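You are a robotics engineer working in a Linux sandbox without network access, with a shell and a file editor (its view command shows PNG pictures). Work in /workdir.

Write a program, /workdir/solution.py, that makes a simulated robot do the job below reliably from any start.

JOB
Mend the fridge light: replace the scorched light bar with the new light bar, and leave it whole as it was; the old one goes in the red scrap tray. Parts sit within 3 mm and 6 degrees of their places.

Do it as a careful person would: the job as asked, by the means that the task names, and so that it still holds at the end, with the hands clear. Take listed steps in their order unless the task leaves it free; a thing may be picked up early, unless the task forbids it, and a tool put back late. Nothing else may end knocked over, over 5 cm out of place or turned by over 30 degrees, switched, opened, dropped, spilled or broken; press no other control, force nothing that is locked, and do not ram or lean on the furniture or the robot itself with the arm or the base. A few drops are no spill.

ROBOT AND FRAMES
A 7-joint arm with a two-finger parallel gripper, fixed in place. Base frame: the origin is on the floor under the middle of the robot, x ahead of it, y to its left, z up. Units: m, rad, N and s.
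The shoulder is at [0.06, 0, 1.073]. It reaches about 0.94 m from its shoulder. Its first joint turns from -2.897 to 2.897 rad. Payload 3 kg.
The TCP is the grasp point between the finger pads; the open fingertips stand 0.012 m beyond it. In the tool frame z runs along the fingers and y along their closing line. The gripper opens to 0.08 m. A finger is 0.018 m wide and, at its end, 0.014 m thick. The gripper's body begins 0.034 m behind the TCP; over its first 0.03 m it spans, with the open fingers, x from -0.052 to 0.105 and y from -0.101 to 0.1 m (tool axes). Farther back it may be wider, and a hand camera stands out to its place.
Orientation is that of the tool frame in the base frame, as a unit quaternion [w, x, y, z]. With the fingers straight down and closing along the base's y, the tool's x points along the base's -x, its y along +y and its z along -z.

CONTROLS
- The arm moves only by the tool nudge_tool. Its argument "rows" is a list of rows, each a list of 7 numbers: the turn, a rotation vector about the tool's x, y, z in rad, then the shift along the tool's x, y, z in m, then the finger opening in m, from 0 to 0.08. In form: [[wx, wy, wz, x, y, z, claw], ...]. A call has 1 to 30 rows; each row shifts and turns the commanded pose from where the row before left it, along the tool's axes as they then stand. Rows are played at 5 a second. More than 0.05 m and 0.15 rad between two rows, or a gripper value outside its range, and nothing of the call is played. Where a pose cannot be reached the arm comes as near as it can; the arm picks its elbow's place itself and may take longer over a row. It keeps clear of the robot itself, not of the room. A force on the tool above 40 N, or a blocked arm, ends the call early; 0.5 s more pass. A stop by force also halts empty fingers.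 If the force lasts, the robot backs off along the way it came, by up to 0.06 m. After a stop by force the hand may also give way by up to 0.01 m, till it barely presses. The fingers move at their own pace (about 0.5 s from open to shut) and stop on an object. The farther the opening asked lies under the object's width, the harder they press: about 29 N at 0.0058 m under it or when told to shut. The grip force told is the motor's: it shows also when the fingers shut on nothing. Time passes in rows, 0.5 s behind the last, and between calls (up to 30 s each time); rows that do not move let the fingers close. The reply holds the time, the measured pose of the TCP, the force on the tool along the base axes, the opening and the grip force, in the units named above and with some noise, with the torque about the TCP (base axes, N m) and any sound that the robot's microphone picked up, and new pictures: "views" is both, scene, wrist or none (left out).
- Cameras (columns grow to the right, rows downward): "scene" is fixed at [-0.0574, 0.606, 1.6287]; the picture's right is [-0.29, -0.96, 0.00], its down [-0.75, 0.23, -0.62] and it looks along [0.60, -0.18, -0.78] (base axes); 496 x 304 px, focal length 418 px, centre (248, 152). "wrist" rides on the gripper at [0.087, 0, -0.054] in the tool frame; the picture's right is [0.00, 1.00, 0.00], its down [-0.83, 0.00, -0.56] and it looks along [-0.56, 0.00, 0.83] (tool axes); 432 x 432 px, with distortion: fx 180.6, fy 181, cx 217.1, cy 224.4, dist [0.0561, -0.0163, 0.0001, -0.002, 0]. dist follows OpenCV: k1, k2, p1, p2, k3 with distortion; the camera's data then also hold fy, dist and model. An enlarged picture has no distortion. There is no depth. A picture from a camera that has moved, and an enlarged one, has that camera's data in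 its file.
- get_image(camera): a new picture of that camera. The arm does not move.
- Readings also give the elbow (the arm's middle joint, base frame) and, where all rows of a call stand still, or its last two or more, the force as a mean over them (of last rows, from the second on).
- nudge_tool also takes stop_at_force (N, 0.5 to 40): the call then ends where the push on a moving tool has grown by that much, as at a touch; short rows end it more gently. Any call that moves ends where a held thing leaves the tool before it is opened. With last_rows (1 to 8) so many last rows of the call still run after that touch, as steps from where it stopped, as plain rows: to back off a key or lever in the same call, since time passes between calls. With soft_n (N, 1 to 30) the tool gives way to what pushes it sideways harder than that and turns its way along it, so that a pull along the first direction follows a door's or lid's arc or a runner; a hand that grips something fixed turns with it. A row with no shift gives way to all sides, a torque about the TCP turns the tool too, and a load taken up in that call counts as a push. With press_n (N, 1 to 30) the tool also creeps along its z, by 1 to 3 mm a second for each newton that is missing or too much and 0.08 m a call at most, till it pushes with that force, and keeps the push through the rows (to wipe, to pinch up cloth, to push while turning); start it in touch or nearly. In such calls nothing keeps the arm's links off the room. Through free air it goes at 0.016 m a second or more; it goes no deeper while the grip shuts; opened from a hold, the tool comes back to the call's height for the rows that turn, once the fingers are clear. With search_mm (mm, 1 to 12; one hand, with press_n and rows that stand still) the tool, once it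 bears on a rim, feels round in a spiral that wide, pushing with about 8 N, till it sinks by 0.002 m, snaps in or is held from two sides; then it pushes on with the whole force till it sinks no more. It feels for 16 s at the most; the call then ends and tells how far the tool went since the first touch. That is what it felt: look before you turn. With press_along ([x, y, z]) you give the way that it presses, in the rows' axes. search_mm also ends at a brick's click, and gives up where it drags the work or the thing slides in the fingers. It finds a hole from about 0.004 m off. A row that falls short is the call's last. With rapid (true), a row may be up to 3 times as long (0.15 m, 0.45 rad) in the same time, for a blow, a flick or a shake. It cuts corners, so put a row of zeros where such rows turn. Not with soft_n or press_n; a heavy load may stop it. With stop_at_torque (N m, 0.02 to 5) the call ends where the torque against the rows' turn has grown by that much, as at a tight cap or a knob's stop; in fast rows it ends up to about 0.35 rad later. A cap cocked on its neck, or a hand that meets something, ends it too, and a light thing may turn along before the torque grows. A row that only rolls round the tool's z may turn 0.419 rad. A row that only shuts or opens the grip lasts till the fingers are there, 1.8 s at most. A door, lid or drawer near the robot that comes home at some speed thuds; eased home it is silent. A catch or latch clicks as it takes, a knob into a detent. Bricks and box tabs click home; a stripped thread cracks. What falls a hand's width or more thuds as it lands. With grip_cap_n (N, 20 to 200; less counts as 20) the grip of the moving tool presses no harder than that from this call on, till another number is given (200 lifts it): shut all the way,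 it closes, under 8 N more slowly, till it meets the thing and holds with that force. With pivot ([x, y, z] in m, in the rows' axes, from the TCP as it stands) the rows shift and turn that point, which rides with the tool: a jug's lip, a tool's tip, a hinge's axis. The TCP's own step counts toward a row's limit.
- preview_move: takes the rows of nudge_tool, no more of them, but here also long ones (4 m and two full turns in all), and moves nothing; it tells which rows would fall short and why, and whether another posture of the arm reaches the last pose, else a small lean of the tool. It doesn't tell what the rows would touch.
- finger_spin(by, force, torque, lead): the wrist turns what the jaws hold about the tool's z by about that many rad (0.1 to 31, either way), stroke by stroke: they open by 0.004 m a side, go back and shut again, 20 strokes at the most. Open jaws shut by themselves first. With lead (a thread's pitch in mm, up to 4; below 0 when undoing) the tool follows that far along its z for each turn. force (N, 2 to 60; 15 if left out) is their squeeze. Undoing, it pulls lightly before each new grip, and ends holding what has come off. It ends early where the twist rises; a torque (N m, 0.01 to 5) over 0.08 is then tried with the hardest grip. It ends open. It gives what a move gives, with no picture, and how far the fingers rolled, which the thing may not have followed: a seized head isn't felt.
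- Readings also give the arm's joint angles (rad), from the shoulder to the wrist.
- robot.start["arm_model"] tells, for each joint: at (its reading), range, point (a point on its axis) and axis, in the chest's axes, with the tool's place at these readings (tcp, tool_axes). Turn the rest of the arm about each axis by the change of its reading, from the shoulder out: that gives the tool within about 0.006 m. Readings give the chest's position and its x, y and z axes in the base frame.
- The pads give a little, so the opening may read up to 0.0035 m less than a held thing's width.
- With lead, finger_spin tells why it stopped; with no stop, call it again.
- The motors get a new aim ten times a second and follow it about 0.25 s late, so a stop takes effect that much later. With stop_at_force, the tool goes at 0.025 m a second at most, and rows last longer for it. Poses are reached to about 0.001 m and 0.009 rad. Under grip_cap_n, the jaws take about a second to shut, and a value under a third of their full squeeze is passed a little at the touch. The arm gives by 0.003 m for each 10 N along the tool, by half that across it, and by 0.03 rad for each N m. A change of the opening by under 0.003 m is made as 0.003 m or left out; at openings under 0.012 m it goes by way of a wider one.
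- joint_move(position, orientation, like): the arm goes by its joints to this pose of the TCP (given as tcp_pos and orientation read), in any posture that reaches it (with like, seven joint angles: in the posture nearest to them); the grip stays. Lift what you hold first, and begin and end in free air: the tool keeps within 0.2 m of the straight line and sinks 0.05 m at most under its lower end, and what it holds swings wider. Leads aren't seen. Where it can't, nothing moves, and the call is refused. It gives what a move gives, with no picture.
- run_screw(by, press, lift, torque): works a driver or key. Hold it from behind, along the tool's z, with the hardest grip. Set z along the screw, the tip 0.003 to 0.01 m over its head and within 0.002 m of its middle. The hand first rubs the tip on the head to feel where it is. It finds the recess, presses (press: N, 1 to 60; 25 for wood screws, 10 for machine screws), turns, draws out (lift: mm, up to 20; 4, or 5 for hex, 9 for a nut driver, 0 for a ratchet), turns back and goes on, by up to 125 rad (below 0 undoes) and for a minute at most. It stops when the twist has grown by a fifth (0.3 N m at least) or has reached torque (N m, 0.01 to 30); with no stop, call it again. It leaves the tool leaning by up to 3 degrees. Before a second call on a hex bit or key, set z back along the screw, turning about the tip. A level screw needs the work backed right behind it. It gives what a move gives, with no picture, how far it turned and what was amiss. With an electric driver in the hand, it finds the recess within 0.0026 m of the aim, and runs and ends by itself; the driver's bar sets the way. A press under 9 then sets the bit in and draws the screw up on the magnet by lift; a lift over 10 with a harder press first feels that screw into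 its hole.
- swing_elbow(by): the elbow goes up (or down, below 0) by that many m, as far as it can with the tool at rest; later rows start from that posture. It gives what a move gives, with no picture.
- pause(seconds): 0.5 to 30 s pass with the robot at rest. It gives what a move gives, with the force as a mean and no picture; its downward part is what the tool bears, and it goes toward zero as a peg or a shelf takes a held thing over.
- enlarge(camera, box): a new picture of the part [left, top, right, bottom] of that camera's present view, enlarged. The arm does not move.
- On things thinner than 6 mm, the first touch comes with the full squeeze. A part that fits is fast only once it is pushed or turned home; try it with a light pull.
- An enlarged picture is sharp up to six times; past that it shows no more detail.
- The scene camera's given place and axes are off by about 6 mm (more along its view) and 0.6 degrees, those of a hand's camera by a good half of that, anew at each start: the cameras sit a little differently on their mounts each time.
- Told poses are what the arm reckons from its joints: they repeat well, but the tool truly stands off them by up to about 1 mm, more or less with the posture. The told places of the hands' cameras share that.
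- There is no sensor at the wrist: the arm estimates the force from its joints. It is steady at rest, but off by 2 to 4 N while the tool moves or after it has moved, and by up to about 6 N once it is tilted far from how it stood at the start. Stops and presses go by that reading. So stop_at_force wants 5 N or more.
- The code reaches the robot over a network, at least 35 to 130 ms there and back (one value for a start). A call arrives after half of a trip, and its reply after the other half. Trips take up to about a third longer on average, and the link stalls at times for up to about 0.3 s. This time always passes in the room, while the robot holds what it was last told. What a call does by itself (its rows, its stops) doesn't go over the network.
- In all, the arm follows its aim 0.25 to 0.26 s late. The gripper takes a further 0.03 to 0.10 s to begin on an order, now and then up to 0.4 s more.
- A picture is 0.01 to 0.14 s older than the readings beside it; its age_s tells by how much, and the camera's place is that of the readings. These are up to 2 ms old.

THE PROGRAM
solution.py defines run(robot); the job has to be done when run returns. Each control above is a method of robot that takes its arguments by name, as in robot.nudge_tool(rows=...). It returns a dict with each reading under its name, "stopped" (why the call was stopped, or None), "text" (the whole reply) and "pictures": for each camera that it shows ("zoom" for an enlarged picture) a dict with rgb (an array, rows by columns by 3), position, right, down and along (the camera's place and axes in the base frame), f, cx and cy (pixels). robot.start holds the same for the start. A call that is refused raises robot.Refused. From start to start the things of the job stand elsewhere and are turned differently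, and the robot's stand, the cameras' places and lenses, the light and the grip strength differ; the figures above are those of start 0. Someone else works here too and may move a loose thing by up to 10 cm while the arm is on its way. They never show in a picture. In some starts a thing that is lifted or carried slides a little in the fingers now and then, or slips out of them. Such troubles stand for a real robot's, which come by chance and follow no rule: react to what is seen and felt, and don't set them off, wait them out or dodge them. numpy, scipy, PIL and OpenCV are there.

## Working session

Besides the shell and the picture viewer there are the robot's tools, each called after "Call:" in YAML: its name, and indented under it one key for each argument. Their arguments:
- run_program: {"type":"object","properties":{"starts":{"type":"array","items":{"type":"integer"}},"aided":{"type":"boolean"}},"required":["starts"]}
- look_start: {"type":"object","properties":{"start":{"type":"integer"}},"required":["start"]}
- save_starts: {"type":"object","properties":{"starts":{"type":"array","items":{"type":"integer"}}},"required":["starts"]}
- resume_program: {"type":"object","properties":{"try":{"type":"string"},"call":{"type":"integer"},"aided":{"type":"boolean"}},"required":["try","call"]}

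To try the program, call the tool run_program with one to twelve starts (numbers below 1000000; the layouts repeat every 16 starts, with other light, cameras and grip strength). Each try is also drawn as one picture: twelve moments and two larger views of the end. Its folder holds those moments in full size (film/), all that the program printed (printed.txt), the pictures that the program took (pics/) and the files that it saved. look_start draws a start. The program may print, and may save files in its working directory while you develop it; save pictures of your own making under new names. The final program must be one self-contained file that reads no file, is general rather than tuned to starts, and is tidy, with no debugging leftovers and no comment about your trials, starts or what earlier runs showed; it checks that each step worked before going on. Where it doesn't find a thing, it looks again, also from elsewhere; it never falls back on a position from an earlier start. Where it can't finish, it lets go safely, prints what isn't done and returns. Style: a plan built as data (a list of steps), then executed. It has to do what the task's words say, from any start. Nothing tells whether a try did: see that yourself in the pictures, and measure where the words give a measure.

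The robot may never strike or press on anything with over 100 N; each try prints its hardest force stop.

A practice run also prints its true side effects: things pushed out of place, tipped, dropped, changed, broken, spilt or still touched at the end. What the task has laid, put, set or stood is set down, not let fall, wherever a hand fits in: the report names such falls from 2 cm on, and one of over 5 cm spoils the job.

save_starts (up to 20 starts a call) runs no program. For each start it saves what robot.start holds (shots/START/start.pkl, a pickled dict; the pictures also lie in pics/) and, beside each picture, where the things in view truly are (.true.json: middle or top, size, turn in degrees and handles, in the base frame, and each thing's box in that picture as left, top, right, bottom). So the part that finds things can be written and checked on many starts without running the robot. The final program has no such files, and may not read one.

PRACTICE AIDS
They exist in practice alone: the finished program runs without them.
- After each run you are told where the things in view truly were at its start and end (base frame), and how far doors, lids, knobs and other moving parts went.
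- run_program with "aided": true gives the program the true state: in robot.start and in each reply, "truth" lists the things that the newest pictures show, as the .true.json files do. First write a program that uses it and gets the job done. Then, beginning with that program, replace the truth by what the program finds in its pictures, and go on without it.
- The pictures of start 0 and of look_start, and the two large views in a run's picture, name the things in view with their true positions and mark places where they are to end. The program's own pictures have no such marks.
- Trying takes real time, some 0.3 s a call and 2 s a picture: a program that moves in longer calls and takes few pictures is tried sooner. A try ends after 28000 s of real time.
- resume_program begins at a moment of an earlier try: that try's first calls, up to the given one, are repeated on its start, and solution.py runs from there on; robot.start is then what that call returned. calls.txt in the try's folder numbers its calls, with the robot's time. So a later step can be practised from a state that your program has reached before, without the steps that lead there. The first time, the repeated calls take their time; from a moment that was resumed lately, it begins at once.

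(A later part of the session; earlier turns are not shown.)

View /workdir/pics/m1.png

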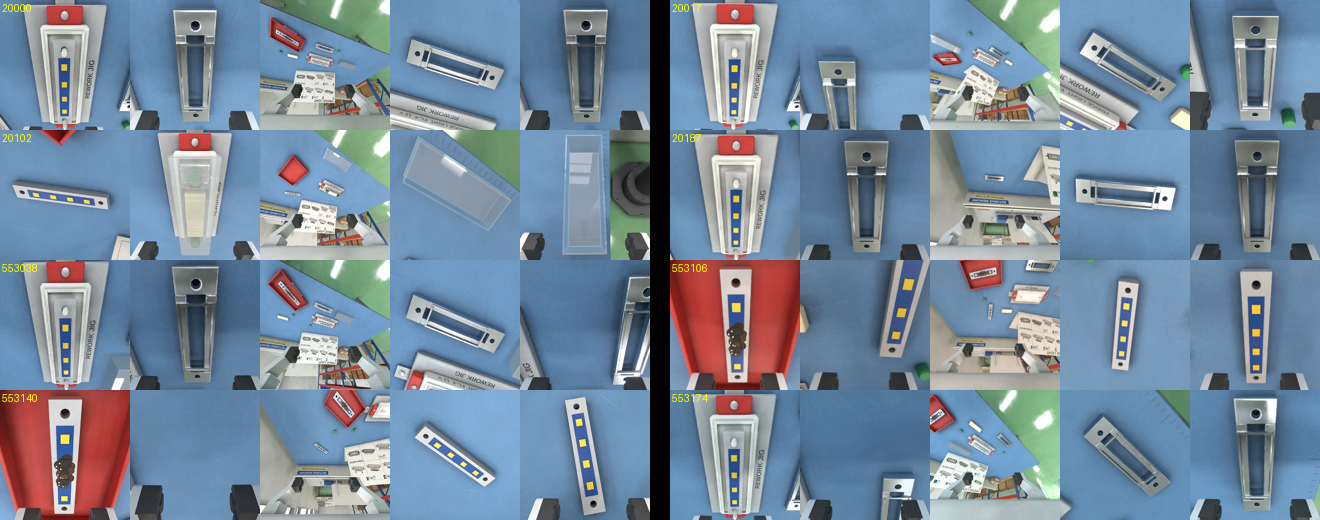

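```bash
cd /workdir && md5sum solution.py dev/final_v9.py && wc -l solution.py && python3 -c "import ast;ast.parse(open('solution.py').read());print('parses')" && grep -nE "open\(|pickle|truth|np\.load|imread|imwrite|\.save\(" solution.py; grep -n "^def run" -A 30 solution.py | head -60
```

```text
4e5628337b2fc8d4e3ee5c35a2c619ae  solution.py
4e5628337b2fc8d4e3ee5c35a2c619ae  dev/final_v9.py
1647 solution.py
parses
1634:def run(robot):
1635-    """Carry out the plan step by step, and end with the hand empty and clear."""
1636-    job = Job(robot)
1637-    for number, (_, *step) in enumerate(PLAN):
1638-        try:
1639-            job.carry_out(*step)
1640-        except Exception as trouble:  # whatever it is, the hand still has to be left safe
1641-            print(f"Stopped: {trouble}.")
1642-            print("Not done: " + "; ".join(step[0] for step in PLAN[number:]) + ".")
1643-            break
1644-    else:
1645-        print("The light is mended and the scorched bar is in the scrap tray.")
1646-    with suppress(robot.Refused):
1647-        job.withdraw()
```

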